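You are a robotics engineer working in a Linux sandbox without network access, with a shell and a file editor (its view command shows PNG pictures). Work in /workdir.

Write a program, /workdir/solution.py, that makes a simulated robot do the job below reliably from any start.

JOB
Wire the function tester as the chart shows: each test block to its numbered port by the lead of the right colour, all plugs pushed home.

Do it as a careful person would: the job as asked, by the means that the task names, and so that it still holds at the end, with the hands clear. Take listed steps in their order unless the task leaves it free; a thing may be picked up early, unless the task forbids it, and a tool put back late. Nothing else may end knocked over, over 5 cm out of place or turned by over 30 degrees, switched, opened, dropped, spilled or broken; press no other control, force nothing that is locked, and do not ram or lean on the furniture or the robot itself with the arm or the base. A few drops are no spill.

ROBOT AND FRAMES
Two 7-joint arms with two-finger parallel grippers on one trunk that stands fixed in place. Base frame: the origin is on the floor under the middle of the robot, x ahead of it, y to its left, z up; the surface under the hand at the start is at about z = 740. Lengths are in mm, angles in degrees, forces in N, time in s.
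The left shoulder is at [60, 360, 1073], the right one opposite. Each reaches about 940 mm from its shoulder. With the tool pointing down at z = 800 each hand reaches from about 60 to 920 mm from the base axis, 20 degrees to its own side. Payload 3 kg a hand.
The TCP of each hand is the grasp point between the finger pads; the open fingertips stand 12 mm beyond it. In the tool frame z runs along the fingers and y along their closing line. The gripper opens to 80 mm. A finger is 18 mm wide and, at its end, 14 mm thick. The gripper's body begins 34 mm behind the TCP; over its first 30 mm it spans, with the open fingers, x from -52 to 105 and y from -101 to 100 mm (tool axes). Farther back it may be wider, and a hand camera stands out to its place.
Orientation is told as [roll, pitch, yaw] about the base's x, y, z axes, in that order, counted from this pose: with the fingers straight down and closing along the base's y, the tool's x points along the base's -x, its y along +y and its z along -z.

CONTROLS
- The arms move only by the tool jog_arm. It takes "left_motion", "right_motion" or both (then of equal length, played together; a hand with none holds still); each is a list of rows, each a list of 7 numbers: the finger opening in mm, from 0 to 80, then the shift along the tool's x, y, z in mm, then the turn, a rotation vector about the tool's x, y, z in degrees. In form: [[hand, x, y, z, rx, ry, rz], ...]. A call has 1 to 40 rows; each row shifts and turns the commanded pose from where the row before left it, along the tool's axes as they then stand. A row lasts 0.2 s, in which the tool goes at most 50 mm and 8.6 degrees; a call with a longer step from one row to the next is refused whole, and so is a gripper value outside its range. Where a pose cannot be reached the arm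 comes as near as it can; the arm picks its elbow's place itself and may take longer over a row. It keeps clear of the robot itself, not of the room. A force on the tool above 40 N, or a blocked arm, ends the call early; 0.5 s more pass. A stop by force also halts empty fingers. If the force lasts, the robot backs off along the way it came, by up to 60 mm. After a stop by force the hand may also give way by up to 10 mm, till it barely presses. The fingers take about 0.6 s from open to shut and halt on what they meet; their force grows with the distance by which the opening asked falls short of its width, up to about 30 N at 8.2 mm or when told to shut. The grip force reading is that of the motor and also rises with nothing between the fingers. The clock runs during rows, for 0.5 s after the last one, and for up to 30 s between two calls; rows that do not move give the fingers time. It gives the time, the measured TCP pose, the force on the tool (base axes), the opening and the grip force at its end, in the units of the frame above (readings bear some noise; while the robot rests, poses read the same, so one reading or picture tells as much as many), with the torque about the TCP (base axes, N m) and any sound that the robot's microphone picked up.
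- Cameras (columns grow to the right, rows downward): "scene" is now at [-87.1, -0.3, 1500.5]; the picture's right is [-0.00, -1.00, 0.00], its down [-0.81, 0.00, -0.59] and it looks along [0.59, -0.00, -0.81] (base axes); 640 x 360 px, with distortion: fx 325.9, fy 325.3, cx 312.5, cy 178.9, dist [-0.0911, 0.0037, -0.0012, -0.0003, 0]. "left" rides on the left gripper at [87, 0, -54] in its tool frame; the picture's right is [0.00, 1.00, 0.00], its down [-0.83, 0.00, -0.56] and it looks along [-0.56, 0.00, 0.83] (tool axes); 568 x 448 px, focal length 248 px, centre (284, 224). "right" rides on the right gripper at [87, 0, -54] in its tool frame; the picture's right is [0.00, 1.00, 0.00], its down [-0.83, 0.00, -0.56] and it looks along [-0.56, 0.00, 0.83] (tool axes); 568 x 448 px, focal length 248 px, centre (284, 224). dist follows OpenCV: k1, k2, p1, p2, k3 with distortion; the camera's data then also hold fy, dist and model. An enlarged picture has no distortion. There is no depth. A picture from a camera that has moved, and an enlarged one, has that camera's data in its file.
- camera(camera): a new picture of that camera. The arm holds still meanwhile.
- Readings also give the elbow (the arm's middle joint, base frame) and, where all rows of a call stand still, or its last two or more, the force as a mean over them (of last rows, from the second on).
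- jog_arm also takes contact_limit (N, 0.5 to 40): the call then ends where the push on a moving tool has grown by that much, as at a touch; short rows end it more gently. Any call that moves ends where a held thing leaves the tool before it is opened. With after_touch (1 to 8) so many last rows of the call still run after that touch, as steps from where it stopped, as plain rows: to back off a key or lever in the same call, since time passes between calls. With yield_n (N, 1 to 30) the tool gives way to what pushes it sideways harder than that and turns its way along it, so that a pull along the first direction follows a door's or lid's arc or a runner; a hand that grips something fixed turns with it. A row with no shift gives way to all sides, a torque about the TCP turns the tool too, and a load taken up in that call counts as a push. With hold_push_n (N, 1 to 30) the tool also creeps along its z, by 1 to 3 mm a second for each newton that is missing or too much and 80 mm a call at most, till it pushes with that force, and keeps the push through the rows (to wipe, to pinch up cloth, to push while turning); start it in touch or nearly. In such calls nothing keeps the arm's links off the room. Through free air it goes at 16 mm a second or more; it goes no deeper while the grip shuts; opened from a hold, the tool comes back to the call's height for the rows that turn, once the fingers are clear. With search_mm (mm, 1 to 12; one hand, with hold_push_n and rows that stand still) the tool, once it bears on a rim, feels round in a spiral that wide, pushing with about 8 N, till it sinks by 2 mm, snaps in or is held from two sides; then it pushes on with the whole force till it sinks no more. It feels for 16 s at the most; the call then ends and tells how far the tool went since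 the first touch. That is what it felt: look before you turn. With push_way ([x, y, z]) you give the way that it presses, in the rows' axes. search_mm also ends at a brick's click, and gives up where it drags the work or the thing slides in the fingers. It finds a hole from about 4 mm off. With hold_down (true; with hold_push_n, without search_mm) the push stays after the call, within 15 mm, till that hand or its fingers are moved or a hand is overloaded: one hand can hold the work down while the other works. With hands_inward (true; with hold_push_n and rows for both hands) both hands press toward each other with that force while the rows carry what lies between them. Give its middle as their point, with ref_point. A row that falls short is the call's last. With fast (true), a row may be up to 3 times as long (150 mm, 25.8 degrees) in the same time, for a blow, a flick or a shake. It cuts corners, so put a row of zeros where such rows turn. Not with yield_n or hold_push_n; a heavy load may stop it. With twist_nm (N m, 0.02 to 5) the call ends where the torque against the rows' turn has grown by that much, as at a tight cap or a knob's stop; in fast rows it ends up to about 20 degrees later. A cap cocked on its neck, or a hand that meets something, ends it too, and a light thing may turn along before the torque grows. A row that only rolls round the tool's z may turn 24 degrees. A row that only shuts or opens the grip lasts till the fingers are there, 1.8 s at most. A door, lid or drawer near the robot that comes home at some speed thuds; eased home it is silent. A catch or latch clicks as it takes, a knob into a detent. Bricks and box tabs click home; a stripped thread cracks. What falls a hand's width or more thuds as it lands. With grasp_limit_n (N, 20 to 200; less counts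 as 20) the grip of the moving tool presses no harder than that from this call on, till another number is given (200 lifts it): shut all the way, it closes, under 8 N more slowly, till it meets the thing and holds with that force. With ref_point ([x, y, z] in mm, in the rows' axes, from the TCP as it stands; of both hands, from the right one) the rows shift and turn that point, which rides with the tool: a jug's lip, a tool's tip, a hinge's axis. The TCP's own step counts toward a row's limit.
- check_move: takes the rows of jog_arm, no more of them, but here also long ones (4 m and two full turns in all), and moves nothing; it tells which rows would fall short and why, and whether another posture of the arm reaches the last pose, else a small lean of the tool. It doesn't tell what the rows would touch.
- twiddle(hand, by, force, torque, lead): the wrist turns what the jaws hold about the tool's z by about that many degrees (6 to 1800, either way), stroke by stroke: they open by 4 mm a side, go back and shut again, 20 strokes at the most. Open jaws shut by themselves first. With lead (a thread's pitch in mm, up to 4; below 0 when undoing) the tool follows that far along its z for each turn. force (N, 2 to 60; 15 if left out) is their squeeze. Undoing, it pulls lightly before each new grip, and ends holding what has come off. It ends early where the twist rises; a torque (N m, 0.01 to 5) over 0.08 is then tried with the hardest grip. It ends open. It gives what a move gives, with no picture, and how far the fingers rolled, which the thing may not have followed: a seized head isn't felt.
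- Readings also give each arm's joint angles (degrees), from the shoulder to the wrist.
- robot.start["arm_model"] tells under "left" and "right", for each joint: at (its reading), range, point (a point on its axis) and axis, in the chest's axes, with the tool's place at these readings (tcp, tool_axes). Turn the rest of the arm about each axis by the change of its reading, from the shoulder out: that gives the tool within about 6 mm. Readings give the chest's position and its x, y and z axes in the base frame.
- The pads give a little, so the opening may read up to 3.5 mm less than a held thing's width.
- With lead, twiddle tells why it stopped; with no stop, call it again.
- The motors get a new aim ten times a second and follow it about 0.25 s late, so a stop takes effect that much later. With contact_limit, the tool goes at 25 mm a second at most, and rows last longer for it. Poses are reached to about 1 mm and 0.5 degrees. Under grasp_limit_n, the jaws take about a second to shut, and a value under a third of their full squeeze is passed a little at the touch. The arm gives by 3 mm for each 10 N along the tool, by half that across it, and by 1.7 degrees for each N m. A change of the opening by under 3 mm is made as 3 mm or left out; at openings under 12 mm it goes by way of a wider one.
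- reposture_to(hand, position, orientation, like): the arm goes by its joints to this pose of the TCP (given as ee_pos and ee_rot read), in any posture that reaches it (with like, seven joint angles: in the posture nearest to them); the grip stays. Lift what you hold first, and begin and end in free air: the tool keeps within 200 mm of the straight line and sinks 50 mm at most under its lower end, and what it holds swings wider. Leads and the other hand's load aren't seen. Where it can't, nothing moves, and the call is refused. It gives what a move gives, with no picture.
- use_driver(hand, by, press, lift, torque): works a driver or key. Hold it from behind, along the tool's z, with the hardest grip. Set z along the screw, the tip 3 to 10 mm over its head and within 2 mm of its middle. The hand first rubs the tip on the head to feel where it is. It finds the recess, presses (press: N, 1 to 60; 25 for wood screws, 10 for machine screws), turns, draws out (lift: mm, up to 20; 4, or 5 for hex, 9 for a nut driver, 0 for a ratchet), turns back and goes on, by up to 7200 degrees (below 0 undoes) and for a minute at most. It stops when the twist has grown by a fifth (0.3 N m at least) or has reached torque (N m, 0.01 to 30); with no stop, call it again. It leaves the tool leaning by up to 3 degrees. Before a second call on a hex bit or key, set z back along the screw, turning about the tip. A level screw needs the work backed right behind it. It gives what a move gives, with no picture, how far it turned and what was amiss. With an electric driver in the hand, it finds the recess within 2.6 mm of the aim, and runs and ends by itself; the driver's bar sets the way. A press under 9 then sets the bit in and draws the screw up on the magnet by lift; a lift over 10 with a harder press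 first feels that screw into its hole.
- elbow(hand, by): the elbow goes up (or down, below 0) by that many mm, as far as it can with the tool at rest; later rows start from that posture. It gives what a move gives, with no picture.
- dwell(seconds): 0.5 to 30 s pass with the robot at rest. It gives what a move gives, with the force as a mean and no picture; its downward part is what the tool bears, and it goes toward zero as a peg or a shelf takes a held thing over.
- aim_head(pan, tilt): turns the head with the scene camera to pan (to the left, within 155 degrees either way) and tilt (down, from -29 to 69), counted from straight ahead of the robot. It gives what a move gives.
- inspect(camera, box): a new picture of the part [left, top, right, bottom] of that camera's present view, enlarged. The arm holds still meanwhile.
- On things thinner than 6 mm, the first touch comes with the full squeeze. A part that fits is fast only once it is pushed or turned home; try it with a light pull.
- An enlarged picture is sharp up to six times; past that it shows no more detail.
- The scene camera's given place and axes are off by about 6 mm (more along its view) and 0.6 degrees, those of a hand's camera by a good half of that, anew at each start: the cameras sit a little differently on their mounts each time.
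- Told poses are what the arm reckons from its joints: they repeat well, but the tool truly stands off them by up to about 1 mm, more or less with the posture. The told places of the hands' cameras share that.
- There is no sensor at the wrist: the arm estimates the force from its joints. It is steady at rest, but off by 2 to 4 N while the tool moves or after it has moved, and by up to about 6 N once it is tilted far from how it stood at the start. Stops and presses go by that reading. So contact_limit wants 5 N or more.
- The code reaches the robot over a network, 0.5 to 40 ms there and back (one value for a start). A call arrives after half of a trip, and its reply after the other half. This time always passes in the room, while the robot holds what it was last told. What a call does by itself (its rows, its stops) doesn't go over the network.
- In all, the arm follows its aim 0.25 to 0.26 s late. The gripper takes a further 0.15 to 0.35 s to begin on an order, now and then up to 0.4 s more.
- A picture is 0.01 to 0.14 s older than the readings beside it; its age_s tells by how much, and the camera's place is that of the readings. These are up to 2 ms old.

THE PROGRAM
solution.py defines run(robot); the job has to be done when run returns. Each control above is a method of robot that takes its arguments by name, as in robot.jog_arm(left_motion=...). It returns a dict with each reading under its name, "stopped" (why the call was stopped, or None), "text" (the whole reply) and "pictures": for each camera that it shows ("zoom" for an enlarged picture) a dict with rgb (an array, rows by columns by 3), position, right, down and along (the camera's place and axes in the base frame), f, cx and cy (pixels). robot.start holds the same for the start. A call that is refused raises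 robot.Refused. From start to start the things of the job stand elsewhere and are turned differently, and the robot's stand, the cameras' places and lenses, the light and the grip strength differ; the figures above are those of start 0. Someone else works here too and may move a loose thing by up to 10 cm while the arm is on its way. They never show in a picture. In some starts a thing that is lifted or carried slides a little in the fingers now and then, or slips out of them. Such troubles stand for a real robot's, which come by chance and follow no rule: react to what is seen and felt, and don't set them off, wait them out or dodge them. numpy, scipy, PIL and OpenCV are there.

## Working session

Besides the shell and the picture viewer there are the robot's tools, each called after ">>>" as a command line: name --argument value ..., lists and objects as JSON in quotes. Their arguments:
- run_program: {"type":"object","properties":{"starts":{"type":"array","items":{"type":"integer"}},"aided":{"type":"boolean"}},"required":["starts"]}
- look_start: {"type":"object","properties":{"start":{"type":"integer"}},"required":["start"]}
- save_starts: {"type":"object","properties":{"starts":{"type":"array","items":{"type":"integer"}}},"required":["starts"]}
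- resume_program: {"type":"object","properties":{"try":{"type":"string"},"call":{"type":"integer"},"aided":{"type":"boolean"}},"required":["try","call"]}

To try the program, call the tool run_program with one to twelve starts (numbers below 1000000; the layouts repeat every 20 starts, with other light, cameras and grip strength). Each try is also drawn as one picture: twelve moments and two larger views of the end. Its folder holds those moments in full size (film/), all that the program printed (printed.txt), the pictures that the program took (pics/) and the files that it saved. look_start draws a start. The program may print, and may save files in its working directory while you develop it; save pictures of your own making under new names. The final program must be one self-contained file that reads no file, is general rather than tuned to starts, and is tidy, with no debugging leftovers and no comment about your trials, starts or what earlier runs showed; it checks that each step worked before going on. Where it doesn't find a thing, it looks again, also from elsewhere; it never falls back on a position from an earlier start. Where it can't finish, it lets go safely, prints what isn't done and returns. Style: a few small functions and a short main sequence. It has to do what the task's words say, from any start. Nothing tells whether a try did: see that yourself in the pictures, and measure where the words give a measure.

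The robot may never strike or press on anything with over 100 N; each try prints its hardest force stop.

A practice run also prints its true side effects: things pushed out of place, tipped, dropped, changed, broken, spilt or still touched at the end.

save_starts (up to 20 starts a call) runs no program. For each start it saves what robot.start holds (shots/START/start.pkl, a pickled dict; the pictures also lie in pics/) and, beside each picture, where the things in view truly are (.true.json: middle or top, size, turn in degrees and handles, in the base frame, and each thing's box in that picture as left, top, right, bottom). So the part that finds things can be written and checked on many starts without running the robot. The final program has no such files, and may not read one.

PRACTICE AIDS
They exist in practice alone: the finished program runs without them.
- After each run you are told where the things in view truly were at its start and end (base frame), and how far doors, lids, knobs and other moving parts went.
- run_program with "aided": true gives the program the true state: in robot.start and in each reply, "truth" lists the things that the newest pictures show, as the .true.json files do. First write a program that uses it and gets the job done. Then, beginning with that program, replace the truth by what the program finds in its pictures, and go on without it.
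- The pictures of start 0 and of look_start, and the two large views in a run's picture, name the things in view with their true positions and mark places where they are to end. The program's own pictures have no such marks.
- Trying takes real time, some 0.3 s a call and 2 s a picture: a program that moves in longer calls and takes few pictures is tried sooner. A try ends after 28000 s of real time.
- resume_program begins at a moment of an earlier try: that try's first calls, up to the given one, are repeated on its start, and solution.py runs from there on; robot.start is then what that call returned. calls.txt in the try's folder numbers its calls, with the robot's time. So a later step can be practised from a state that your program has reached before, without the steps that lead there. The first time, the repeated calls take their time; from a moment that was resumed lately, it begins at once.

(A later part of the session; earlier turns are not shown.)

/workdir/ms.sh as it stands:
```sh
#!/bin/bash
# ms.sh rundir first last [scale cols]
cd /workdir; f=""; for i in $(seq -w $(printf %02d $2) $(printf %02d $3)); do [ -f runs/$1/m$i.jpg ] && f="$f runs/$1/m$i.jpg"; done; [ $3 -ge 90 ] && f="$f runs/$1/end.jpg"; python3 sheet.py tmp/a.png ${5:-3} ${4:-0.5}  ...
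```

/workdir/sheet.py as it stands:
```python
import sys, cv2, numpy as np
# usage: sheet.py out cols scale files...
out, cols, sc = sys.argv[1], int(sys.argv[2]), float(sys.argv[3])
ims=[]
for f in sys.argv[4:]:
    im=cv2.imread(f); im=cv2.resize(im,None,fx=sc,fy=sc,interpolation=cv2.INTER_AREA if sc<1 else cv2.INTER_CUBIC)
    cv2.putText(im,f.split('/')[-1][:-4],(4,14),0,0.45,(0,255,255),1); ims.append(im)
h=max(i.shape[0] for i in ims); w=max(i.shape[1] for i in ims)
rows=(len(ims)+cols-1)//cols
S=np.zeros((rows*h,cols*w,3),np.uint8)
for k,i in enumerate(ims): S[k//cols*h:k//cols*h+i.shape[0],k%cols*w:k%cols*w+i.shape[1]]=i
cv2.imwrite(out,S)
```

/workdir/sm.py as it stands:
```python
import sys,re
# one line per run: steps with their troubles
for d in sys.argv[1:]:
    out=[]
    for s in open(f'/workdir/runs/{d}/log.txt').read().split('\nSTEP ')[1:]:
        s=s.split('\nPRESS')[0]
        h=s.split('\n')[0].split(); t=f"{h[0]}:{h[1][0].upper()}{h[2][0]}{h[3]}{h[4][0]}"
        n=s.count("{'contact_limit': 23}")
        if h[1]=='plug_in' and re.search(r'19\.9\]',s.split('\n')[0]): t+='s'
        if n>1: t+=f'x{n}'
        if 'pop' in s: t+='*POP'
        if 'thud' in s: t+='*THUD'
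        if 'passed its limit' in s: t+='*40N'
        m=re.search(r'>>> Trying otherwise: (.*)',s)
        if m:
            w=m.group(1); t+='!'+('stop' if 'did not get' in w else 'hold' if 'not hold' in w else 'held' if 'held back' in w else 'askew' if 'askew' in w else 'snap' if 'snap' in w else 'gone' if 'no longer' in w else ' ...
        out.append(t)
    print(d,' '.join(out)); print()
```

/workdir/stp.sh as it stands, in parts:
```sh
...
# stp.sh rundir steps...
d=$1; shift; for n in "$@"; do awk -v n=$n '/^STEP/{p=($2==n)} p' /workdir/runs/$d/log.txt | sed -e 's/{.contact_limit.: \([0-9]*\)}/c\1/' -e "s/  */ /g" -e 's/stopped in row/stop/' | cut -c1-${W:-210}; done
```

>>> run_program --starts '[300,302,303,304,308,311,312,313,315,316,319,305]' --aided true

```text
start 300: the program ran to its end; ended at 2083 s after 1509 calls; force stops 3, the hardest at 40 N; side effects: none; picture: runs/019_start300/film.png
truly, at the start (base frame, mm): red lead middle [459.0, 39.0, 743.0]; red plug middle [466.0, 315.0, 747.0], turned -91.0 degrees; red plug middle [447.0, -236.0, 747.0], turned -99.0 degrees; blue lead middle [281.0, 70.0, 743.0]; blue plug middle [282.0, 346.0, 747.0], turned -89.0 degrees; blue plug middle [284.0, -206.0, 747.0], turned -84.0 degrees; yellow lead middle [505.0, 115.0, 743.0]; yellow plug middle [512.0, 301.0, 747.0], turned -103.0 degrees; yellow plug middle [494.0, -70.0, 747.0], turned -81.0 degrees; green lead middle [424.0, -154.0, 743.0]; green plug middle [439.0, 61.0, 747.0], turned 80.0 degrees; green plug middle [411.0, -370.0, 747.0], turned -134.0 degrees; white lead middle [375.0, 10.0, 743.0]; white plug middle [336.0, 232.0, 747.0], turned 103.0 degrees; white plug middle [409.0, -213.0, 747.0], turned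 96.0 degrees; wiring chart middle [782.0, 126.0, 906.0], turned -86.0 degrees
truly, at the end (base frame, mm): red lead middle [280.0, 573.0, 730.0]; red plug middle [245.0, 625.0, 570.0], turned -63.0 degrees; red plug middle [388.0, 608.0, 753.0], turned 161.0 degrees; blue lead middle [406.0, 158.0, 770.0]; blue plug middle [507.0, 310.0, 779.0], turned -6.0 degrees; blue plug middle [507.0, -25.0, 780.0], turned -80.0 degrees; yellow lead middle [414.0, 178.0, 765.0]; yellow plug middle [508.0, 215.0, 780.0], turned -121.0 degrees; yellow plug middle [508.0, 110.0, 780.0], turned 70.0 degrees; green lead middle [417.0, -110.0, 762.0]; green plug middle [508.0, 20.0, 780.0], turned -148.0 degrees; green plug middle [508.0, -195.0, 780.0], turned -90.0 degrees; white lead middle [429.0, -178.0, 755.0]; white plug middle [508.0, -310.0, 780.0], turned -169.0 degrees; white plug middle [508.0, -70.0, 780.0], turned 90.0 degrees
Not done: no hand can get at what is still loose (red).

start 302: the program ran to its end; ended at 878 s after 549 calls; force stops 0; side effects: none; picture: runs/019_start302/film.png
truly, at the start (base frame, mm): red lead middle [421.0, -88.0, 743.0]; red plug middle [404.0, 187.0, 747.0], turned -86.0 degrees; red plug middle [433.0, -364.0, 747.0], turned -94.0 degrees; blue lead middle [281.0, 104.0, 743.0]; blue plug middle [283.0, 380.0, 747.0], turned -89.0 degrees; blue plug middle [285.0, -172.0, 747.0], turned -84.0 degrees; yellow lead middle [456.0, 12.0, 743.0]; yellow plug middle [460.0, 198.0, 747.0], turned -102.0 degrees; yellow plug middle [448.0, -174.0, 747.0], turned -80.0 degrees; green lead middle [320.0, 13.0, 743.0]; green plug middle [302.0, 228.0, 747.0], turned -84.0 degrees; green plug middle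 [343.0, -202.0, 747.0], turned -89.0 degrees; white lead middle [378.0, -18.0, 743.0]; white plug middle [364.0, 207.0, 747.0], turned -87.0 degrees; white plug middle [387.0, -244.0, 747.0], turned -80.0 degrees; wiring chart middle [767.0, -86.0, 906.0], turned -92.0 degrees
truly, at the end (base frame, mm): red lead middle [409.0, 156.0, 757.0]; red plug middle [508.0, 355.0, 780.0], turned -90.0 degrees; red plug middle [508.0, 15.0, 780.0], turned -90.0 degrees; blue lead middle [390.0, 93.0, 757.0]; blue plug middle [508.0, 260.0, 780.0], turned 99.0 degrees; blue plug middle [508.0, -75.0, 780.0], turned 4.0 degrees; yellow lead middle [413.0, 120.0, 762.0]; yellow plug middle [508.0, 165.0, 780.0], turned -105.0 degrees; yellow plug middle [508.0, 60.0, 780.0], turned -90.0 degrees; green lead middle [413.0, -119.0, 758.0]; green plug middle [508.0, -30.0, 780.0], turned 27.0 degrees; green plug middle [508.0, -245.0, 780.0], turned 136.0 degrees; white lead middle [412.0, -222.0, 756.0]; white plug middle [508.0, -120.0, 780.0], turned 0.0 degrees; white plug middle [508.0, -360.0, 780.0], turned 174.0 degrees
All leads are plugged in as the chart shows.

start 303: the program ran to its end; ended at 1388 s after 903 calls; force stops 0; side effects: none; picture: runs/019_start303/film.png
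truly, at the start (base frame, mm): red lead middle [498.0, -49.0, 743.0]; red plug middle [494.0, 227.0, 747.0], turned -89.0 degrees; red plug middle [497.0, -325.0, 747.0], turned -97.0 degrees; blue lead middle [363.0, 55.0, 743.0]; blue plug middle [321.0, 327.0, 747.0], turned -80.0 degrees; blue plug middle [410.0, -217.0, 747.0], turned -75.0 degrees; yellow lead middle [445.0, -33.0, 743.0]; yellow plug middle [441.0, 153.0, 747.0], turned -99.0 degrees; yellow plug middle [447.0, -219.0, 747.0], turned -77.0 degrees; green lead middle [336.0, -98.0, 744.0]; green plug middle [326.0, 117.0, 747.0], turned -106.0 degrees; green plug middle [358.0, -312.0, 747.0], turned -85.0 degrees; white lead middle [325.0, 0.0, 743.0]; white plug middle [350.0, 224.0, 747.0], turned -93.0 degrees; white plug middle [306.0, -223.0, 747.0], turned -87.0 degrees; wiring chart middle [770.0, 103.0, 906.0], turned -93.0 degrees
truly, at the end (base frame, mm): red lead middle [430.0, 198.0, 759.0]; red plug middle [508.0, 405.0, 780.0], turned -90.0 degrees; red plug middle [508.0, 65.0, 780.0], turned 106.0 degrees; blue lead middle [422.0, 107.0, 764.0]; blue plug middle [508.0, 310.0, 780.0], turned 44.0 degrees; blue plug middle [508.0, -25.0, 780.0], turned 90.0 degrees; yellow lead middle [415.0, 149.0, 760.0]; yellow plug middle [508.0, 215.0, 780.0], turned -17.0 degrees; yellow plug middle [508.0, 110.0, 780.0], turned 170.0 degrees; green lead middle [419.0, -64.0, 758.0]; green plug middle [508.0, 20.0, 780.0], turned 11.0 degrees; green plug middle [508.0, -195.0, 780.0], turned 154.0 degrees; white lead middle [416.0, -193.0, 765.0]; white plug middle [504.0, -69.0, 779.0], turned -91.0 degrees; white plug middle [508.0, -310.0, 780.0], turned 64.0 degrees
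All leads are plugged in as the chart shows.

start 304: the program ran to its end; ended at 1420 s after 924 calls; force stops 0; side effects: none; picture: runs/019_start304/film.png
truly, at the start (base frame, mm): red lead middle [525.0, 22.0, 743.0]; red plug middle [497.0, 296.0, 747.0], turned -84.0 degrees; red plug middle [548.0, -253.0, 747.0], turned -93.0 degrees; blue lead middle [385.0, 72.0, 743.0]; blue plug middle [428.0, 344.0, 747.0], turned -97.0 degrees; blue plug middle [347.0, -201.0, 747.0], turned -92.0 degrees; yellow lead middle [488.0, -20.0, 743.0]; yellow plug middle [492.0, 165.0, 747.0], turned -103.0 degrees; yellow plug middle [480.0, -206.0, 747.0], turned -80.0 degrees; green lead middle [426.0, -190.0, 743.0]; green plug middle [448.0, 25.0, 747.0], turned -95.0 degrees; green plug middle [408.0, -405.0, 747.0], turned -99.0 degrees; white lead middle [515.0, -85.0, 743.0]; white plug middle [526.0, 140.0, 748.0], turned -96.0 degrees; white plug middle [501.0, -311.0, 747.0], turned -88.0 degrees
truly, at the end (base frame, mm): red lead middle [513.0, 122.0, 770.0]; red plug middle [558.0, 354.0, 780.0], turned 94.0 degrees; red plug middle [558.0, 14.0, 780.0], turned -121.0 degrees; blue lead middle [445.0, 80.0, 755.0]; blue plug middle [558.0, 260.0, 780.0], turned -45.0 degrees; blue plug middle [558.0, -75.0, 780.0], turned 75.0 degrees; yellow lead middle [478.0, 100.0, 767.0]; yellow plug middle [558.0, 165.0, 780.0], turned 90.0 degrees; yellow plug middle [558.0, 60.0, 780.0], turned -90.0 degrees; green lead middle [458.0, -130.0, 758.0]; green plug middle [558.0, -30.0, 780.0], turned 15.0 degrees; green plug middle [558.0, -245.0, 780.0], turned 142.0 degrees; white lead middle [508.0, -186.0, 773.0]; white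 plug middle [558.0, -119.0, 780.0], turned 9.0 degrees; white plug middle [558.0, -359.0, 780.0], turned 3.0 degrees
All leads are plugged in as the chart shows.

start 308: the program ran to its end; ended at 975 s after 630 calls; force stops 0; side effects: none; picture: runs/019_start308/film.png
truly, at the start (base frame, mm): red lead middle [432.0, -77.0, 743.0]; red plug middle [389.0, 195.0, 747.0], turned 108.0 degrees; red plug middle [471.0, -350.0, 747.0], turned 101.0 degrees; blue lead middle [324.0, 59.0, 743.0]; blue plug middle [318.0, 335.0, 747.0], turned -87.0 degrees; blue plug middle [336.0, -217.0, 747.0], turned -82.0 degrees; yellow lead middle [528.0, -91.0, 743.0]; yellow plug middle [521.0, 94.0, 747.0], turned -102.0 degrees; yellow plug middle [532.0, -277.0, 747.0], turned -76.0 degrees; green lead middle [375.0, -180.0, 743.0]; green plug middle [372.0, 36.0, 747.0], turned -88.0 degrees; green plug middle [383.0, -396.0, 747.0], turned -93.0 degrees; white lead middle [494.0, -198.0, 743.0]; white plug middle [540.0, 23.0, 748.0], turned -103.0 degrees; white plug middle [446.0, -418.0, 747.0], turned -97.0 degrees; wiring chart middle [816.0, 18.0, 906.0], turned -80.0 degrees
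truly, at the end (base frame, mm): red lead middle [455.0, 112.0, 756.0]; red plug middle [558.0, 305.0, 780.0], turned 90.0 degrees; red plug middle [558.0, -35.0, 780.0], turned 17.0 degrees; blue lead middle [440.0, 48.0, 756.0]; blue plug middle [558.0, 210.0, 780.0], turned -35.0 degrees; blue plug middle [558.0, -125.0, 780.0], turned -156.0 degrees; yellow lead middle [476.0, 35.0, 759.0]; yellow plug middle [558.0, 115.0, 780.0], turned 43.0 degrees; yellow plug middle [558.0, 10.0, 780.0], turned -161.0 degrees; green lead middle [456.0, -189.0, 761.0]; green plug middle [558.0, -80.0, 780.0], turned -70.0 degrees; green plug middle [558.0, -295.0, 780.0], turned 7.0 degrees; white lead middle [460.0, -279.0, 767.0]; white plug middle [558.0, -170.0, 780.0], turned -36.0 degrees; white plug middle [559.0, -410.0, 780.0], turned -90.0 degrees
All leads are plugged in as the chart shows.

start 311: the program ran to its end; ended at 1321 s after 887 calls; force stops 0; side effects: none; picture: runs/019_start311/film.png
truly, at the start (base frame, mm): red lead middle [456.0, 272.0, 743.0]; red plug middle [412.0, 543.0, 747.0], turned -84.0 degrees; red plug middle [496.0, -1.0, 747.0], turned -83.0 degrees; blue lead middle [363.0, 96.0, 743.0]; blue plug middle [306.0, 365.0, 747.0], turned -71.0 degrees; blue plug middle [426.0, -172.0, 747.0], turned -73.0 degrees; yellow lead middle [452.0, 140.0, 743.0]; yellow plug middle [464.0, 323.0, 747.0], turned 47.0 degrees; yellow plug middle [462.0, -45.0, 747.0], turned -91.0 degrees; green lead middle [316.0, 73.0, 743.0]; green plug middle [332.0, 288.0, 747.0], turned -80.0 degrees; green plug middle [307.0, -143.0, 747.0], turned -144.0 degrees; white lead middle [434.0, 52.0, 743.0]; white plug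 middle [388.0, 273.0, 747.0], turned -81.0 degrees; white plug middle [479.0, -169.0, 747.0], turned -74.0 degrees; wiring chart middle [786.0, 125.0, 906.0], turned -83.0 degrees
truly, at the end (base frame, mm): red lead middle [413.0, 311.0, 758.0]; red plug middle [508.0, 505.0, 780.0], turned -90.0 degrees; red plug middle [508.0, 165.0, 780.0], turned -98.0 degrees; blue lead middle [407.0, 226.0, 754.0]; blue plug middle [508.0, 410.0, 780.0], turned 90.0 degrees; blue plug middle [508.0, 75.0, 780.0], turned -65.0 degrees; yellow lead middle [426.0, 273.0, 769.0]; yellow plug middle [508.0, 315.0, 780.0], turned 90.0 degrees; yellow plug middle [508.0, 210.0, 780.0], turned -135.0 degrees; green lead middle [408.0, 20.0, 758.0]; green plug middle [508.0, 120.0, 780.0], turned 39.0 degrees; green plug middle [508.0, -95.0, 780.0], turned 133.0 degrees; white lead middle [408.0, -83.0, 755.0]; white plug middle [508.0, 30.0, 780.0], turned -7.0 degrees; white plug middle [508.0, -210.0, 780.0], turned 169.0 degrees
All leads are plugged in as the chart shows.

start 312: the program ran to its end; ended at 1331 s after 870 calls; force stops 0; side effects: none; picture: runs/019_start312/film.png
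truly, at the start (base frame, mm): red lead middle [481.0, 130.0, 744.0]; red plug middle [420.0, 399.0, 747.0], turned -62.0 degrees; red plug middle [543.0, -138.0, 747.0], turned -91.0 degrees; blue lead middle [421.0, -18.0, 743.0]; blue plug middle [373.0, 253.0, 747.0], turned -70.0 degrees; blue plug middle [468.0, -289.0, 747.0], turned 77.0 degrees; yellow lead middle [520.0, 116.0, 744.0]; yellow plug middle [529.0, 301.0, 747.0], turned -106.0 degrees; yellow plug middle [508.0, -69.0, 748.0], turned -93.0 degrees; green lead middle [449.0, 55.0, 744.0]; green plug middle [496.0, 266.0, 747.0], turned -69.0 degrees; green plug middle [375.0, -145.0, 747.0], turned -133.0 degrees; white lead middle [403.0, -45.0, 744.0]; white plug middle [400.0, 181.0, 748.0], turned -84.0 degrees; white plug middle [398.0, -271.0, 747.0], turned -83.0 degrees; wiring chart middle [820.0, 89.0, 906.0], turned -93.0 degrees
truly, at the end (base frame, mm): red lead middle [452.0, 214.0, 754.0]; red plug middle [558.0, 405.0, 780.0], turned 61.0 degrees; red plug middle [558.0, 65.0, 780.0], turned 35.0 degrees; blue lead middle [474.0, 105.0, 759.0]; blue plug middle [558.0, 310.0, 780.0], turned 90.0 degrees; blue plug middle [558.0, -25.0, 781.0], turned 3.0 degrees; yellow lead middle [525.0, 93.0, 778.0]; yellow plug middle [558.0, 108.0, 780.0], turned -83.0 degrees; yellow plug middle [558.0, 213.0, 780.0], turned -84.0 degrees; green lead middle [464.0, -69.0, 755.0]; green plug middle [558.0, 20.0, 779.0], turned 8.0 degrees; green plug middle [558.0, -195.0, 780.0], turned 169.0 degrees; white lead middle [527.0, -126.0, 780.0]; white plug middle [558.0, -69.0, 780.0], turned 89.0 degrees; white plug middle [558.0, -308.0, 780.0], turned 85.0 degrees
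All leads are plugged in as the chart shows.

start 313: the program ran to its end; ended at 932 s after 586 calls; force stops 0; side effects: none; picture: runs/019_start313/film.png
truly, at the start (base frame, mm): red lead middle [493.0, -8.0, 743.0]; red plug middle [457.0, 266.0, 747.0], turned -82.0 degrees; red plug middle [524.0, -282.0, 747.0], turned -90.0 degrees; blue lead middle [407.0, 120.0, 743.0]; blue plug middle [422.0, 395.0, 747.0], turned -88.0 degrees; blue plug middle [387.0, -155.0, 747.0], turned 83.0 degrees; yellow lead middle [531.0, 95.0, 743.0]; yellow plug middle [536.0, 280.0, 747.0], turned -102.0 degrees; yellow plug middle [524.0, -91.0, 747.0], turned -80.0 degrees; green lead middle [421.0, -73.0, 744.0]; green plug middle [367.0, 135.0, 747.0], turned -67.0 degrees; green plug middle [483.0, -280.0, 747.0], turned -88.0 degrees; white lead middle [424.0, -27.0, 744.0]; white plug middle [398.0, 189.0, 750.0], turned 21.0 degrees; white plug middle [398.0, -247.0, 747.0], turned -164.0 degrees; wiring chart middle [832.0, 140.0, 906.0], turned -92.0 degrees
truly, at the end (base frame, mm): red lead middle [449.0, 221.0, 756.0]; red plug middle [558.0, 405.0, 780.0], turned 90.0 degrees; red plug middle [558.0, 65.0, 780.0], turned -150.0 degrees; blue lead middle [442.0, 135.0, 755.0]; blue plug middle [558.0, 310.0, 780.0], turned 10.0 degrees; blue plug middle [558.0, -25.0, 780.0], turned -172.0 degrees; yellow lead middle [466.0, 150.0, 763.0]; yellow plug middle [558.0, 215.0, 780.0], turned 146.0 degrees; yellow plug middle [558.0, 110.0, 780.0], turned 92.0 degrees; green lead middle [462.0, -104.0, 756.0]; green plug middle [558.0, 20.0, 780.0], turned -21.0 degrees; green plug middle [558.0, -195.0, 780.0], turned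 -102.0 degrees; white lead middle [468.0, -162.0, 759.0]; white plug middle [558.0, -70.0, 780.0], turned 71.0 degrees; white plug middle [558.0, -310.0, 779.0], turned 169.0 degrees
All leads are plugged in as the chart shows.

start 315: the program ran to its end; ended at 1136 s after 711 calls; force stops 0; side effects: none; picture: runs/019_start315/film.png
truly, at the start (base frame, mm): red lead middle [453.0, 67.0, 743.0]; red plug middle [480.0, 342.0, 747.0], turned -95.0 degrees; red plug middle [421.0, -207.0, 747.0], turned -103.0 degrees; blue lead middle [285.0, 36.0, 743.0]; blue plug middle [294.0, 311.0, 747.0], turned 89.0 degrees; blue plug middle [286.0, -240.0, 747.0], turned 88.0 degrees; yellow lead middle [474.0, 83.0, 743.0]; yellow plug middle [492.0, 268.0, 747.0], turned -106.0 degrees; yellow plug middle [453.0, -101.0, 747.0], turned -84.0 degrees; green lead middle [308.0, 26.0, 743.0]; green plug middle [304.0, 242.0, 747.0], turned 159.0 degrees; green plug middle [318.0, -189.0, 747.0], turned -75.0 degrees; white lead middle [332.0, 112.0, 744.0]; white plug middle [357.0, 337.0, 747.0], turned -103.0 degrees; white plug middle [302.0, -112.0, 748.0], turned -98.0 degrees; wiring chart middle [801.0, 112.0, 906.0], turned -94.0 degrees
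truly, at the end (base frame, mm): red lead middle [395.0, 270.0, 757.0]; red plug middle [508.0, 455.0, 780.0], turned -90.0 degrees; red plug middle [508.0, 115.0, 780.0], turned -90.0 degrees; blue lead middle [406.0, 168.0, 759.0]; blue plug middle [508.0, 360.0, 780.0], turned 90.0 degrees; blue plug middle [508.0, 25.0, 780.0], turned 178.0 degrees; yellow lead middle [414.0, 203.0, 762.0]; yellow plug middle [508.0, 265.0, 780.0], turned 90.0 degrees; yellow plug middle [508.0, 160.0, 780.0], turned 90.0 degrees; green lead middle [408.0, -32.0, 758.0]; green plug middle [508.0, 70.0, 780.0], turned 71.0 degrees; green plug middle [508.0, -145.0, 780.0], turned 158.0 degrees; white lead middle [409.0, -136.0, 761.0]; white plug middle [508.0, -20.0, 780.0], turned 57.0 degrees; white plug middle [508.0, -260.0, 779.0], turned 90.0 degrees
All leads are plugged in as the chart shows.

start 316: the program ran to its end; ended at 1074 s after 683 calls; force stops 0; side effects: none; picture: runs/019_start316/film.png
truly, at the start (base frame, mm): red lead middle [535.0, -2.0, 743.0]; red plug middle [540.0, 273.0, 747.0], turned -91.0 degrees; red plug middle [526.0, -278.0, 747.0], turned -97.0 degrees; blue lead middle [354.0, 110.0, 743.0]; blue plug middle [392.0, 383.0, 747.0], turned -96.0 degrees; blue plug middle [321.0, -164.0, 747.0], turned -91.0 degrees; yellow lead middle [529.0, -3.0, 745.0]; yellow plug middle [500.0, 180.0, 747.0], turned 139.0 degrees; yellow plug middle [579.0, -181.0, 747.0], turned -67.0 degrees; green lead middle [374.0, -83.0, 743.0]; green plug middle [369.0, 133.0, 747.0], turned -88.0 degrees; green plug middle [384.0, -299.0, 747.0], turned -92.0 degrees; white lead middle [490.0, -154.0, 743.0]; white plug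 middle [496.0, 72.0, 747.0], turned 81.0 degrees; white plug middle [477.0, -379.0, 747.0], turned 76.0 degrees; wiring chart middle [833.0, -17.0, 906.0], turned -89.0 degrees
truly, at the end (base frame, mm): red lead middle [473.0, 144.0, 762.0]; red plug middle [558.0, 355.0, 780.0], turned -90.0 degrees; red plug middle [558.0, 15.0, 780.0], turned -113.0 degrees; blue lead middle [440.0, 95.0, 757.0]; blue plug middle [558.0, 260.0, 780.0], turned 80.0 degrees; blue plug middle [558.0, -75.0, 780.0], turned -99.0 degrees; yellow lead middle [473.0, 83.0, 763.0]; yellow plug middle [558.0, 165.0, 780.0], turned -90.0 degrees; yellow plug middle [558.0, 60.0, 780.0], turned -166.0 degrees; green lead middle [457.0, -134.0, 758.0]; green plug middle [558.0, -30.0, 780.0], turned 21.0 degrees; green plug middle [558.0, -245.0, 780.0], turned -158.0 degrees; white lead middle [483.0, -211.0, 762.0]; white plug middle [558.0, -120.0, 779.0], turned 90.0 degrees; white plug middle [558.0, -360.0, 780.0], turned -90.0 degrees
All leads are plugged in as the chart shows.

start 319: the program ran to its end; ended at 1745 s after 1074 calls; force stops 1, the hardest at 40 N; side effects: none; picture: runs/019_start319/film.png
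truly, at the start (base frame, mm): red lead middle [517.0, 7.0, 743.0]; red plug middle [501.0, 282.0, 747.0], turned -86.0 degrees; red plug middle [527.0, -269.0, 747.0], turned -94.0 degrees; blue lead middle [341.0, 49.0, 743.0]; blue plug middle [374.0, 322.0, 747.0], turned -95.0 degrees; blue plug middle [314.0, -226.0, 747.0], turned -90.0 degrees; yellow lead middle [555.0, -1.0, 743.0]; yellow plug middle [543.0, 185.0, 747.0], turned -97.0 degrees; yellow plug middle [564.0, -186.0, 747.0], turned -75.0 degrees; green lead middle [450.0, -101.0, 743.0]; green plug middle [445.0, 115.0, 747.0], turned -88.0 degrees; green plug middle [459.0, -316.0, 747.0], turned -92.0 degrees; white lead middle [407.0, -23.0, 743.0]; white plug middle [409.0, 202.0, 747.0], turned -91.0 degrees; white plug middle [401.0, -249.0, 747.0], turned -84.0 degrees; wiring chart middle [810.0, 18.0, 906.0], turned -90.0 degrees
truly, at the end (base frame, mm): red lead middle [450.0, 225.0, 760.0]; red plug middle [558.0, 405.0, 780.0], turned 174.0 degrees; red plug middle [558.0, 65.0, 780.0], turned 171.0 degrees; blue lead middle [449.0, 125.0, 756.0]; blue plug middle [558.0, 310.0, 780.0], turned 78.0 degrees; blue plug middle [558.0, -25.0, 780.0], turned -52.0 degrees; yellow lead middle [468.0, 162.0, 771.0]; yellow plug middle [558.0, 215.0, 780.0], turned 86.0 degrees; yellow plug middle [558.0, 110.0, 780.0], turned 148.0 degrees; green lead middle [458.0, -91.0, 755.0]; green plug middle [558.0, 20.0, 780.0], turned 21.0 degrees; green plug middle [558.0, -195.0, 780.0], turned -116.0 degrees; white lead middle [486.0, -218.0, 763.0]; white plug middle [558.0, -310.0, 781.0], turned -90.0 degrees; white plug middle [558.0, -70.0, 780.0], turned 80.0 degrees
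All leads are plugged in as the chart shows.

start 305: the program ran to its end; ended at 1050 s after 675 calls; force stops 0; side effects: none; picture: runs/019_start305/film.png
truly, at the start (base frame, mm): red lead middle [559.0, -32.0, 744.0]; red plug middle [574.0, 241.0, 747.0], turned -116.0 degrees; red plug middle [525.0, -305.0, 747.0], turned -91.0 degrees; blue lead middle [436.0, 41.0, 743.0]; blue plug middle [455.0, 316.0, 747.0], turned -93.0 degrees; blue plug middle [421.0, -234.0, 747.0], turned -88.0 degrees; yellow lead middle [626.0, 107.0, 743.0]; yellow plug middle [638.0, 293.0, 747.0], turned -104.0 degrees; yellow plug middle [611.0, -78.0, 747.0], turned -82.0 degrees; green lead middle [470.0, -9.0, 743.0]; green plug middle [464.0, 207.0, 747.0], turned -88.0 degrees; green plug middle [481.0, -224.0, 747.0], turned -92.0 degrees; white lead middle [577.0, 32.0, 743.0]; white plug middle [532.0, 252.0, 747.0], turned -48.0 degrees; white plug middle [583.0, -191.0, 747.0], turned -68.0 degrees; wiring chart middle [942.0, -38.0, 906.0], turned -92.0 degrees
truly, at the end (base frame, mm): red lead middle [611.0, 172.0, 777.0]; red plug middle [658.0, 404.0, 780.0], turned -58.0 degrees; red plug middle [658.0, 65.0, 780.0], turned 82.0 degrees; blue lead middle [548.0, 127.0, 756.0]; blue plug middle [658.0, 310.0, 780.0], turned 50.0 degrees; blue plug middle [658.0, -25.0, 780.0], turned 21.0 degrees; yellow lead middle [566.0, 171.0, 759.0]; yellow plug middle [658.0, 215.0, 780.0], turned 0.0 degrees; yellow plug middle [658.0, 110.0, 780.0], turned 149.0 degrees; green lead middle [564.0, -78.0, 753.0]; green plug middle [658.0, 20.0, 779.0], turned 26.0 degrees; green plug middle [658.0, -195.0, 780.0], turned 56.0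 degrees; white lead middle [611.0, -133.0, 776.0]; white plug middle [658.0, -69.0, 780.0], turned -20.0 degrees; white plug middle [658.0, -309.0, 780.0], turned 112.0 degrees
All leads are plugged in as the chart shows.
```

```bash
cd /workdir; python3 sm.py $(ls runs | grep ^019); grep -h "second time" runs/019*/log.txt; for d in runs/019*; do echo $d $(grep GAPS $d/log.txt | tail -2 | sed 's/.*GAPS//' | tr -d '\n' | sed 's/[0-9]: //g'); done
```

```text
019_start300 1:Lr4r 2:Lg5r 3:Lg8r 4:Lr0l 5:Ry3r 6:Ly3r 7:Ly2l 8:Pg8l 9:Lw9r 10:Pg5ls 11:Lr4r 12:Lr4l 13:Py3rs 14:Py2l 15:Lw9r 16:Pb6ls 17:Pb1r 18:Pr4l 19:Pr0ls!rest 20:Pr0ls*POP 21:Rr4l 22:Lr4l*POP*40N 23:Lr0l!rest 24:Pb1l 25:Pr0l!rest 26:Pr0l!rest 27:Lr0l 28:Pw9lx4 29:Lw7r 30:Pw7rs!rest 31:Pw7rs!rest 32:Lw7r 33:Pw7l 34:Pr0l 35:Lr4l!held 36:Lr4l!held 37:Lr4l!rest 38:Lr4l!hold 39:Lr4l 40:Lr4l 41:Lr4l!held 42:Lr4l!gone 43:Lr4l!gone 44:Rr4l 45:Lr4l!hold 46:Lr4l!held 47:Lr4l!hold 48:Lr4l!hold 49:Lr4l!held 50:Lr4l*POP*40N 51:Rr4l!held 52:Lr4l!hold 53:Rr4l!held 54:Lr4l 55:Lr4l!hold 56:Lr4l 57:Lr4l*40N 58:Lr0l 59:Lr4l!rest 60:Lr4l 61:Lr4l!rest 62:Lr4l!rest

019_start302 1:Lr4r 2:Ly2l 3:Py2r 4:Lr0l 5:Py3ls!held 6:Py3ls 7:Pw7rs!rest 8:Pw7rs 9:Lw9r 10:Pw9r 11:Pr4l 12:Pr0l 13:Pg5rs 14:Pg8rs 15:Pb6l 16:Pb1r

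019_start303 1:Ly2l 2:Rr0l 3:Lr0l 4:Rr4r!held 5:Lr4l 6:Py3rs 7:Py2r 8:Pg5ls!rest 9:Pg8l 10:Lb6r 11:Pg5ls 12:Pr4l 13:Pr0ls 14:Lb6l 15:Lw7l 16:Pw7r 17:Pw9r 18:Lb6r 19:Rb6r!held 20:Rb6r 21:Pb6lsx6!snap 22:Pb6rx6!snap 23:Pb1ls 24:Lb6r!rest 25:Pb6ls

019_start304 1:Ly3r 2:Lr0l 3:Lw9r 4:Lw7r 5:Lr4l 6:Ly2r 7:Pw7ls 8:Pw9r 9:Lr4r 10:Pr4rx3 11:Lg5r 12:Lr0r!rest 13:Rr0r 14:Rr0r 15:Rr0r 16:Rr0r 17:Rr0r 18:Rr0r 19:Rr0r 20:Rr0r 21:Rr0r 22:Rr0r 23:Rr0r 24:Rr0r 25:Rr0r 26:Lr0r!held 27:Pr0l 28:Rg5l 29:Rg5l 30:Rg5l 31:Lg5l 32:Py3l 33:Py2l 34:Pb1l 35:Pb6r 36:Pg5ls 37:Pg8r

019_start305 1:Lr0l 2:Lw9r 3:Ry3l 4:Ly3l 5:Ly2l 6:Py2l 7:Py3ls 8:Pg5ls!rest 9:Pg5ls 10:Lg8r 11:Lg8l!rest 12:Lg8r!hold 13:Lg8l!held 14:Lg8r 15:Lg8r 16:Pg8rs 17:Pw7ls 18:Pw9r 19:Pr4rs 20:Pr0l 21:Pb6r 22:Pb1l

019_start308 1:Lr4r 2:Rw7r 3:Lw7r 4:Ry3r 5:Ly3r 6:Ry2r 7:Ly2r 8:Py3rs 9:Lw7r 10:Py2l 11:Pw9r 12:Pw7l 13:Pr4r 14:Pr0l 15:Pg5l 16:Pg8r 17:Pb1r!free 18:Pb6l 19:Pb1r!free 20:Lb1r 21:Pb1l

019_start311 1:Lb6r 2:Lw9r 3:Ly3l 4:Rr4l 5:Lr4l 6:Pr4rs 7:Pr0l 8:Py3ls 9:Ly2l!hold 10:Ly2l!hold 11:Py2ls*POP 12:Pw7ls!rest 13:Pw9r 14:Pw7ls 15:Pg5rs 16:Pg8r 17:Pb6rs 18:Lb1r 19:Pb1l 20:Ly3l!hold 23:Ly3l!rest 24:Ly3l!held 28:Ly3l!hold 29:Ly3l*POP!held 30:Ly2l!hold 31:Ry3l!held 32:Ry3l 33:Ly3r 34:Ly2r 35:Py3r 36:Py2ls

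019_start312 1:Lg5l 2:Ly3r 3:Ly2l 4:Lr4l 5:Py2l 6:Py3l 7:Pg5l 8:Pg8rs 9:Pw7ls*POP*THUD!held 10:Ly2l!hold 11:Ly2l!hold 12:Ly2l!hold 13:Ly2l!hold 14:Ly2l!hold 15:Ly2l!hold 16:Pw7ls 17:Ry2l 18:Ry2l 19:Ry2l 20:Ry2l 21:Ry2l 22:Ry2l*POP 23:Ly2l 24:Pw9r 25:Py2l 26:Py3rs 27:Pr4rx2 28:Pr0l 29:Pb6rx6 30:Pb1ls

019_start313 1:Lg8r 2:Lr4r 3:Lr0l 4:Ry2l 5:Ly2l 6:Ly3r 7:Py3l 8:Py2l 9:Pr4r 10:Pr0l 11:Pg5ls!rest 12:Pg8l 13:Pg5ls 14:Lw7r 15:Pw7ls 16:Pw9r 17:Pb6rs 18:Pb1l

019_start315 1:Lr4r 2:Ly3r 3:Rr0l 4:Lr0l 5:Ly2r 6:Py2l 7:Py3rs 8:Pr4l 9:Lr0r 10:Pr0l 11:Pw7ls 12:Lw9l!rest 13:Pg5rs 14:Pw9rs 15:Pg8ls!rest 16:Pg8ls!rest 17:Lg8l 18:Lg8r 19:Pg8l 20:Pb6l 21:Lb1r 22:Lb1r 23:Pb1l

019_start316 1:Lw9r 2:Lw7l 3:Ly2l 4:Ly3l 5:Rr4r 6:Lr4r 7:Lr0l 8:Pr4ls 9:Pr0l!rest 10:Pr0l!rest 11:Lr0l 12:Pr0l 13:Py3r 14:Py2ls 15:Pw7ls!held 16:Lw7r 17:Pw7lx2 18:Pw9rs 19:Pg5ls 20:Pg8r 21:Pb1l 22:Pb6r

019_start319 1:Lr0l 2:Lr4r 3:Ry2l 4:Ly2l 5:Ly3l 6:Ly3r!rest 7:Ly3r 8:Ly3r 9:Py3ls 10:Lg5l 11:Py2l 12:Pr4r 13:Rr0l 14:Lr0l 15:Lr0l 16:Lg5l 17:Lr0r 18:Rr0r 19:Rr0l 20:Lr0r 21:Pr0ls 22:Pg5ls 23:Pg8r 24:Pw7ls!rest 25:Pw7ls!rest 26:Lw7l 27:Pw7rs!rest 28:Pw7rs!rest 29:Pb6r!free 30:Pb6r!free 31:Lb6l 32:Lw7r 33:Pw7lx6!snap 34:Pw7r 35:Lw9r*40N 36:Rw9r 37:Pw9rs 38:Pb6l 39:Lb1r 40:Lb1r 41:Pb1l

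runs/019_start300 {13.5, 12.7, 13.0, 13.2, 14.3, 13.4, 13.7, 13.9} {13.5, 12.7, 13.0, 13.2, 14.3, 13.4, 13.7, 13.9}
runs/019_start302 {13.0, 12.9, 12.8, 12.7, 12.7, 12.7, 12.6, 12.6, 12.4, 12.3} {13.0, 12.9, 12.8, 12.7, 12.7, 12.7, 12.6, 12.6, 12.4, 12.3}
runs/019_start303 {12.2, 12.4, 12.6, 12.8, 12.9, 13.0, 13.1, 13.4, 13.6} {12.2, 12.4, 12.6, 12.8, 12.9, 13.0, 13.1, 17.1, 13.4, 13.6}
runs/019_start304 {13.6, 13.5, 13.5, 13.4, 13.4, 13.4, 13.4, 13.4, 13.3, 13.3} {13.6, 13.5, 13.5, 13.4, 13.4, 13.4, 13.4, 13.4, 13.3, 13.3}
runs/019_start305 {14.8, 14.9, 14.9, 14.9, 15.0, 16.0, 15.0, 15.0, 15.1, 15.1} {14.8, 14.9, 14.9, 14.9, 15.0, 15.0, 15.0, 15.0, 15.1, 15.1}
runs/019_start308 {15.0, 15.0, 15.0, 15.0, 15.0, 15.0, 15.0, 15.0, 15.0, 15.0} {15.0, 15.0, 15.0, 15.0, 15.0, 15.0, 15.0, 15.0, 15.0, 14.0}
runs/019_start311 {12.5, 12.7, 12.9, 13.0, 13.1, 13.2, 13.3, 13.3, 13.6, 13.8} {12.5, 12.7, 12.9, 13.0, 13.1, 13.2, 13.3, 13.3, 13.6, 13.8}
runs/019_start312 {15.0, 15.0, 14.9, 15.8, 14.8, 14.8, 15.8, 17.7, 14.7, 14.6} {15.0, 15.0, 14.9, 14.8, 14.8, 14.8, 14.8, 14.7, 14.7, 14.6}
runs/019_start313 {13.1, 13.1, 13.2, 15.3, 13.3, 13.4, 13.4, 13.4, 13.5, 13.6} {13.1, 13.1, 13.2, 13.3, 13.3, 13.4, 13.4, 13.4, 13.5, 13.6}
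runs/019_start315 {12.8, 12.9, 13.1, 13.3, 13.3, 13.4, 13.5, 13.6, 13.8, 14.0} {12.8, 12.9, 13.1, 13.3, 13.3, 13.4, 13.5, 13.6, 13.8, 14.0}
runs/019_start316 {14.7, 13.8, 14.9, 14.0, 14.0, 14.0, 14.1, 15.1, 14.2, 14.4} {13.7, 13.8, 13.9, 14.0, 14.0, 14.0, 14.1, 14.1, 14.2, 14.4}
runs/019_start319 {13.3, 13.3, 13.3, 13.3, 13.3, 13.3, 13.3, 13.3, 13.3, 13.3} {13.3, 13.3, 13.3, 13.3, 13.3, 13.3, 13.3, 13.3, 13.3, 13.3}
```

```bash
cd /workdir && awk '/^PRESS/{p=($2==7||$2==8||$2==9||$2==6)} p' runs/019_start303/log.txt | sed -e 's/{.contact_limit.: \([0-9]*\)}/c\1/' -e "s/  */ /g" -e 's/stopped in row/stop/' -e 's/(.*aske*d*//' | cut -c1-200 | head -60; grep GAPS runs/019_start303/log.txt | tail -11 | cut -c1-150; ./ms.sh 019_start303 15 99 0.5 3
```

```text
PRESS 6
 1327s r 18 [ 477.6 -137.8 186.1] -39 12 w 28.3 F [-0.2 0.5 0.6] [ 17 0 12 144 -20 33 -94] 
 1329s r 7 [503.8 -26.8 88.6] 0 15 w 28.3 F [ 0.3 0.5 -0.1] [ 24 23 10 130 -43 17 -106] 
 1332s r 2 c7 [504.4 -24. 47.8] 0 15 w 28.3 F [-1. 0.4 2.2] [ 28 29 5 127 -48 15 -100] 
 1333s r 3 [504.2 -24.7 47.3] 0 15 w 14.2 F [-1.2 -2.8 1.7] [ 28 29 5 127 -48 15 -100] HELD b 3.8 -0.3 -7.3 t90
 1335s r 12 c23 [504.4 -24.8 47.4] 0 14 w 14.2 F [-0.4 -2.8 1.7] [ 27 29 6 127 -47 15 -101] stop 6  HELD b 3.6 -0.2 -7.4 t90
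 1336s r 3 [504.8 -24.6 47.7] 0 15 w 28.3 F [-0.5 -0.8 0.3] [ 27 29 5 127 -48 14 -100] 
 1337s r 2 [504.3 -24.2 72. ] 0 15 w 28.3 F [ 1.5 0.5 -0.4] [ 25 26 8 129 -45 17 -103] 
 1339s r 3 [504.7 -24.2 72.4] 0 15 w 80.0 F [ 1. -0.8 1.1] [ 25 26 8 129 -45 17 -103] 
 1341s r 4 [504.4 -24.5 150.1] 0 15 w 80.0 F [0. 2.1 0.9] [ 18 15 17 132 -33 23 -115] 
PRESS 7
 1342s r 4 [504. -69.9 90.1] 0 15 w 28.2 F [0.2 0. 1.3] [ 19 20 9 135 -45 15 -108] 
 1344s r 2 c7 [504.6 -70.4 47.8] 0 15 w 28.2 F [0.3 0.2 0.9] [ 24 27 4 132 -53 10 -100] 
 1346s r 3 [504.6 -70.2 47.8] 0 15 w 14.2 F [0. 1.7 1.1] [ 24 27 4 132 -53 10 -100] HELD w -2.6 0.2 -11.8 t100
 1348s r 12 c23 [506.6 -70.3 48.2] 0 14 w 14.2 F [-1.2 1.5 0.8] [ 22 27 5 132 -51 11 -102] stop 7  HELD w -2.6 0.3 -12.2 t99
 1349s r 3 [507. -70.1 48.4] 0 15 w 28.2 F [-0.1 0.3 1.1] [ 23 27 4 132 -52 10 -100] 
 1350s r 2 [507.2 -70.1 72.3] 0 15 w 28.2 F [ 0.9 -0.3 0.7] [ 20 23 8 134 -48 13 -105] 
 1352s r 3 [507.2 -70. 72.4] 0 15 w 80.0 F [ 0.7 -0.2 0.7] [ 20 23 8 134 -48 13 -105] 
 1353s r 4 [507.1 -69.8 149.6] 0 15 w 80.0 F [0.8 0.8 0. ] [ 13 12 18 137 -33 21 -118] 
PRESS 8
 1355s r 6 [ 504.1 -195.3 91.4] 0 15 w 28.5 F [0. 0.8 0.7] [ 8 14 5 146 -50 6 -117] 
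 1357s r 2 c7 [ 504.4 -194.3 47.5] 0 15 w 28.5 F [-0.8 0. 1.2] [ 17 23 -5 141 -64 0 -103] 
 1359s r 3 [ 504.4 -194.7 47.4] 0 15 w 14.2 F [-1.1 -2.4 0.6] [ 17 23 -5 141 -64 0 -103] HELD g 3.6 -0.3 -7.4 t91
 1361s r 12 c23 [ 504.4 -194.8 47.5] 0 15 w 14.2 F [-1.1 -0.6 0.6] [ 16 23 -4 141 -63 1 -104] stop 6  HELD g 3.6 -0.2 -7.5 t91
 1362s r 3 [ 504.7 -194.5 48. ] 0 15 w 28.3 F [-0.3 -0.4 1.3] [ 16 23 -4 141 -63 1 -104] 
 1363s r 2 [ 504.7 -194.3 72.3] 0 15 w 28.3 F [ 0.5 1. -0.7] [ 11 18 1 144 -56 5 -111] 
 1365s r 3 [ 504.7 -194.1 72.4] 0 15 w 79.8 F [ 0.3 1.1 -0.5] [ 11 18 1 144 -56 5 -111] 
 1366s r 4 [ 504.5 -194.8 150. ] 0 15 w 79.8 F [0.7 2. 0.8] [ -1 4 19 150 -25 12 -138] 
PRESS 9
 1368s r 5 [ 505.2 -309. 91.5] 0 15 w 28.2 F [0.6 1.1 0.3] [ 1 12 -2 152 -41 0 -139] 
 1370s r 2 c7 [ 504.3 -309.4 47. ] 0 15 w 28.2 F [-0.1 1.1 -1. ] [ 15 22 -16 149 -47 -8 -132] 
 1371s r 3 [ 504.4 -309.6 47.1] 0 15 w 14.2 F [-0.4 0.6 -0.7] [ 15 22 -17 149 -47 -8 -132] HELD w 3.6 -0.4 -7.1 t90
 1373s r 12 c23 [ 504.5 -309.7 47.3] 0 14 w 14.2 F [-3.8 0.2 1.4] [ 12 21 -14 149 -47 -7 -132] stop 6  HELD w 3.5 -0.3 -7.3 t90
 1375s r 3 [ 505.1 -309.7 47.5] 0 15 w 28.3 F [-1.2 0.8 0.7] [ 14 22 -16 149 -47 -8 -131] 
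 1376s r 2 [ 505.1 -310.4 72.5] 0 15 w 28.3 F [ 0. -1.3 1. ] [ 4 16 -6 151 -46 -3 -134] 
 1377s r 3 [ 505. -310.1 72.2] 0 15 w 80.0 F [1.2 1.1 1.1] [ 4 16 -6 151 -46 -3 -135] 
 1379s r 4 [ 505.2 -309.8 149.6] 0 15 w 80.0 F [0.3 1.8 0.3] [ -21 0 26 156 -8 8 -166] 
 1383s r 18 [ 406.6 -488.9 284.1] -141 3 w 80.0 F [ 0.9 -0.2 -0.1] [-42 -29 23 153 9 56 -66] 
 1384s r 5 [ 379.5 -539. 321.9] -181 0 w 80.0 F [-0.6 1.3 -0.4] [-53 -34 22 151 14 62 -40] 
 empty [] GAPS {0: 12.2, 1: 12.4, 2: 12.6, 3: 12.8, 4: 12.9, 5: 13.0, 6: 13.1, 7: 17.1, 8: 13.4, 9: 13.6}
>>> All leads are plugged in as the chart shows.
  empty [1, 6, 9] GAPS {0: 12.2, 2: 12.6, 3: 12.8, 4: 12.9, 5: 13.0, 7: 13.1, 8: 13.4}
  empty [1, 6] GAPS {0: 12.2, 2: 12.6, 3: 12.8, 4: 12.9, 5: 13.0, 7: 13.1, 8: 13.4, 9: 13.6}
  empty [1, 6] GAPS {0: 12.2, 2: 12.6, 3: 12.8, 4: 12.9, 5: 13.0, 7: 13.1, 8: 13.4, 9: 13.6}
  empty [1, 6] GAPS {0: 12.2, 2: 12.6, 3: 12.8, 4: 12.9, 5: 13.0, 7: 13.1, 8: 13.4, 9: 13.6}
  empty [1, 6] GAPS {0: 12.2, 2: 12.6, 3: 12.8, 4: 12.9, 5: 13.0, 7: 17.1, 8: 13.4, 9: 13.6}
  empty [1, 6] GAPS {0: 12.2, 2: 12.6, 3: 12.8, 4: 12.9, 5: 13.0, 7: 18.1, 8: 13.4, 9: 13.6}
  empty [1, 6] GAPS {0: 12.2, 2: 12.6, 3: 12.8, 4: 12.9, 5: 13.0, 7: 18.1, 8: 13.4, 9: 13.6}
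  empty [6] GAPS {0: 12.2, 1: 12.4, 2: 12.6, 3: 12.8, 4: 12.9, 5: 13.0, 7: 18.1, 8: 13.4, 9: 13.6}
  empty [6] GAPS {0: 12.2, 1: 12.4, 2: 12.6, 3: 12.8, 4: 12.9, 5: 13.0, 8: 13.4, 9: 13.6}
  empty [] GAPS {0: 12.2, 1: 12.4, 2: 12.6, 3: 12.8, 4: 12.9, 5: 13.0, 6: 13.1, 8: 13.4, 9: 13.6}
  empty [] GAPS {0: 12.2, 1: 12.4, 2: 12.6, 3: 12.8, 4: 12.9, 5: 13.0, 6: 13.1, 7: 17.1, 8: 13.4, 9: 13.6}
```

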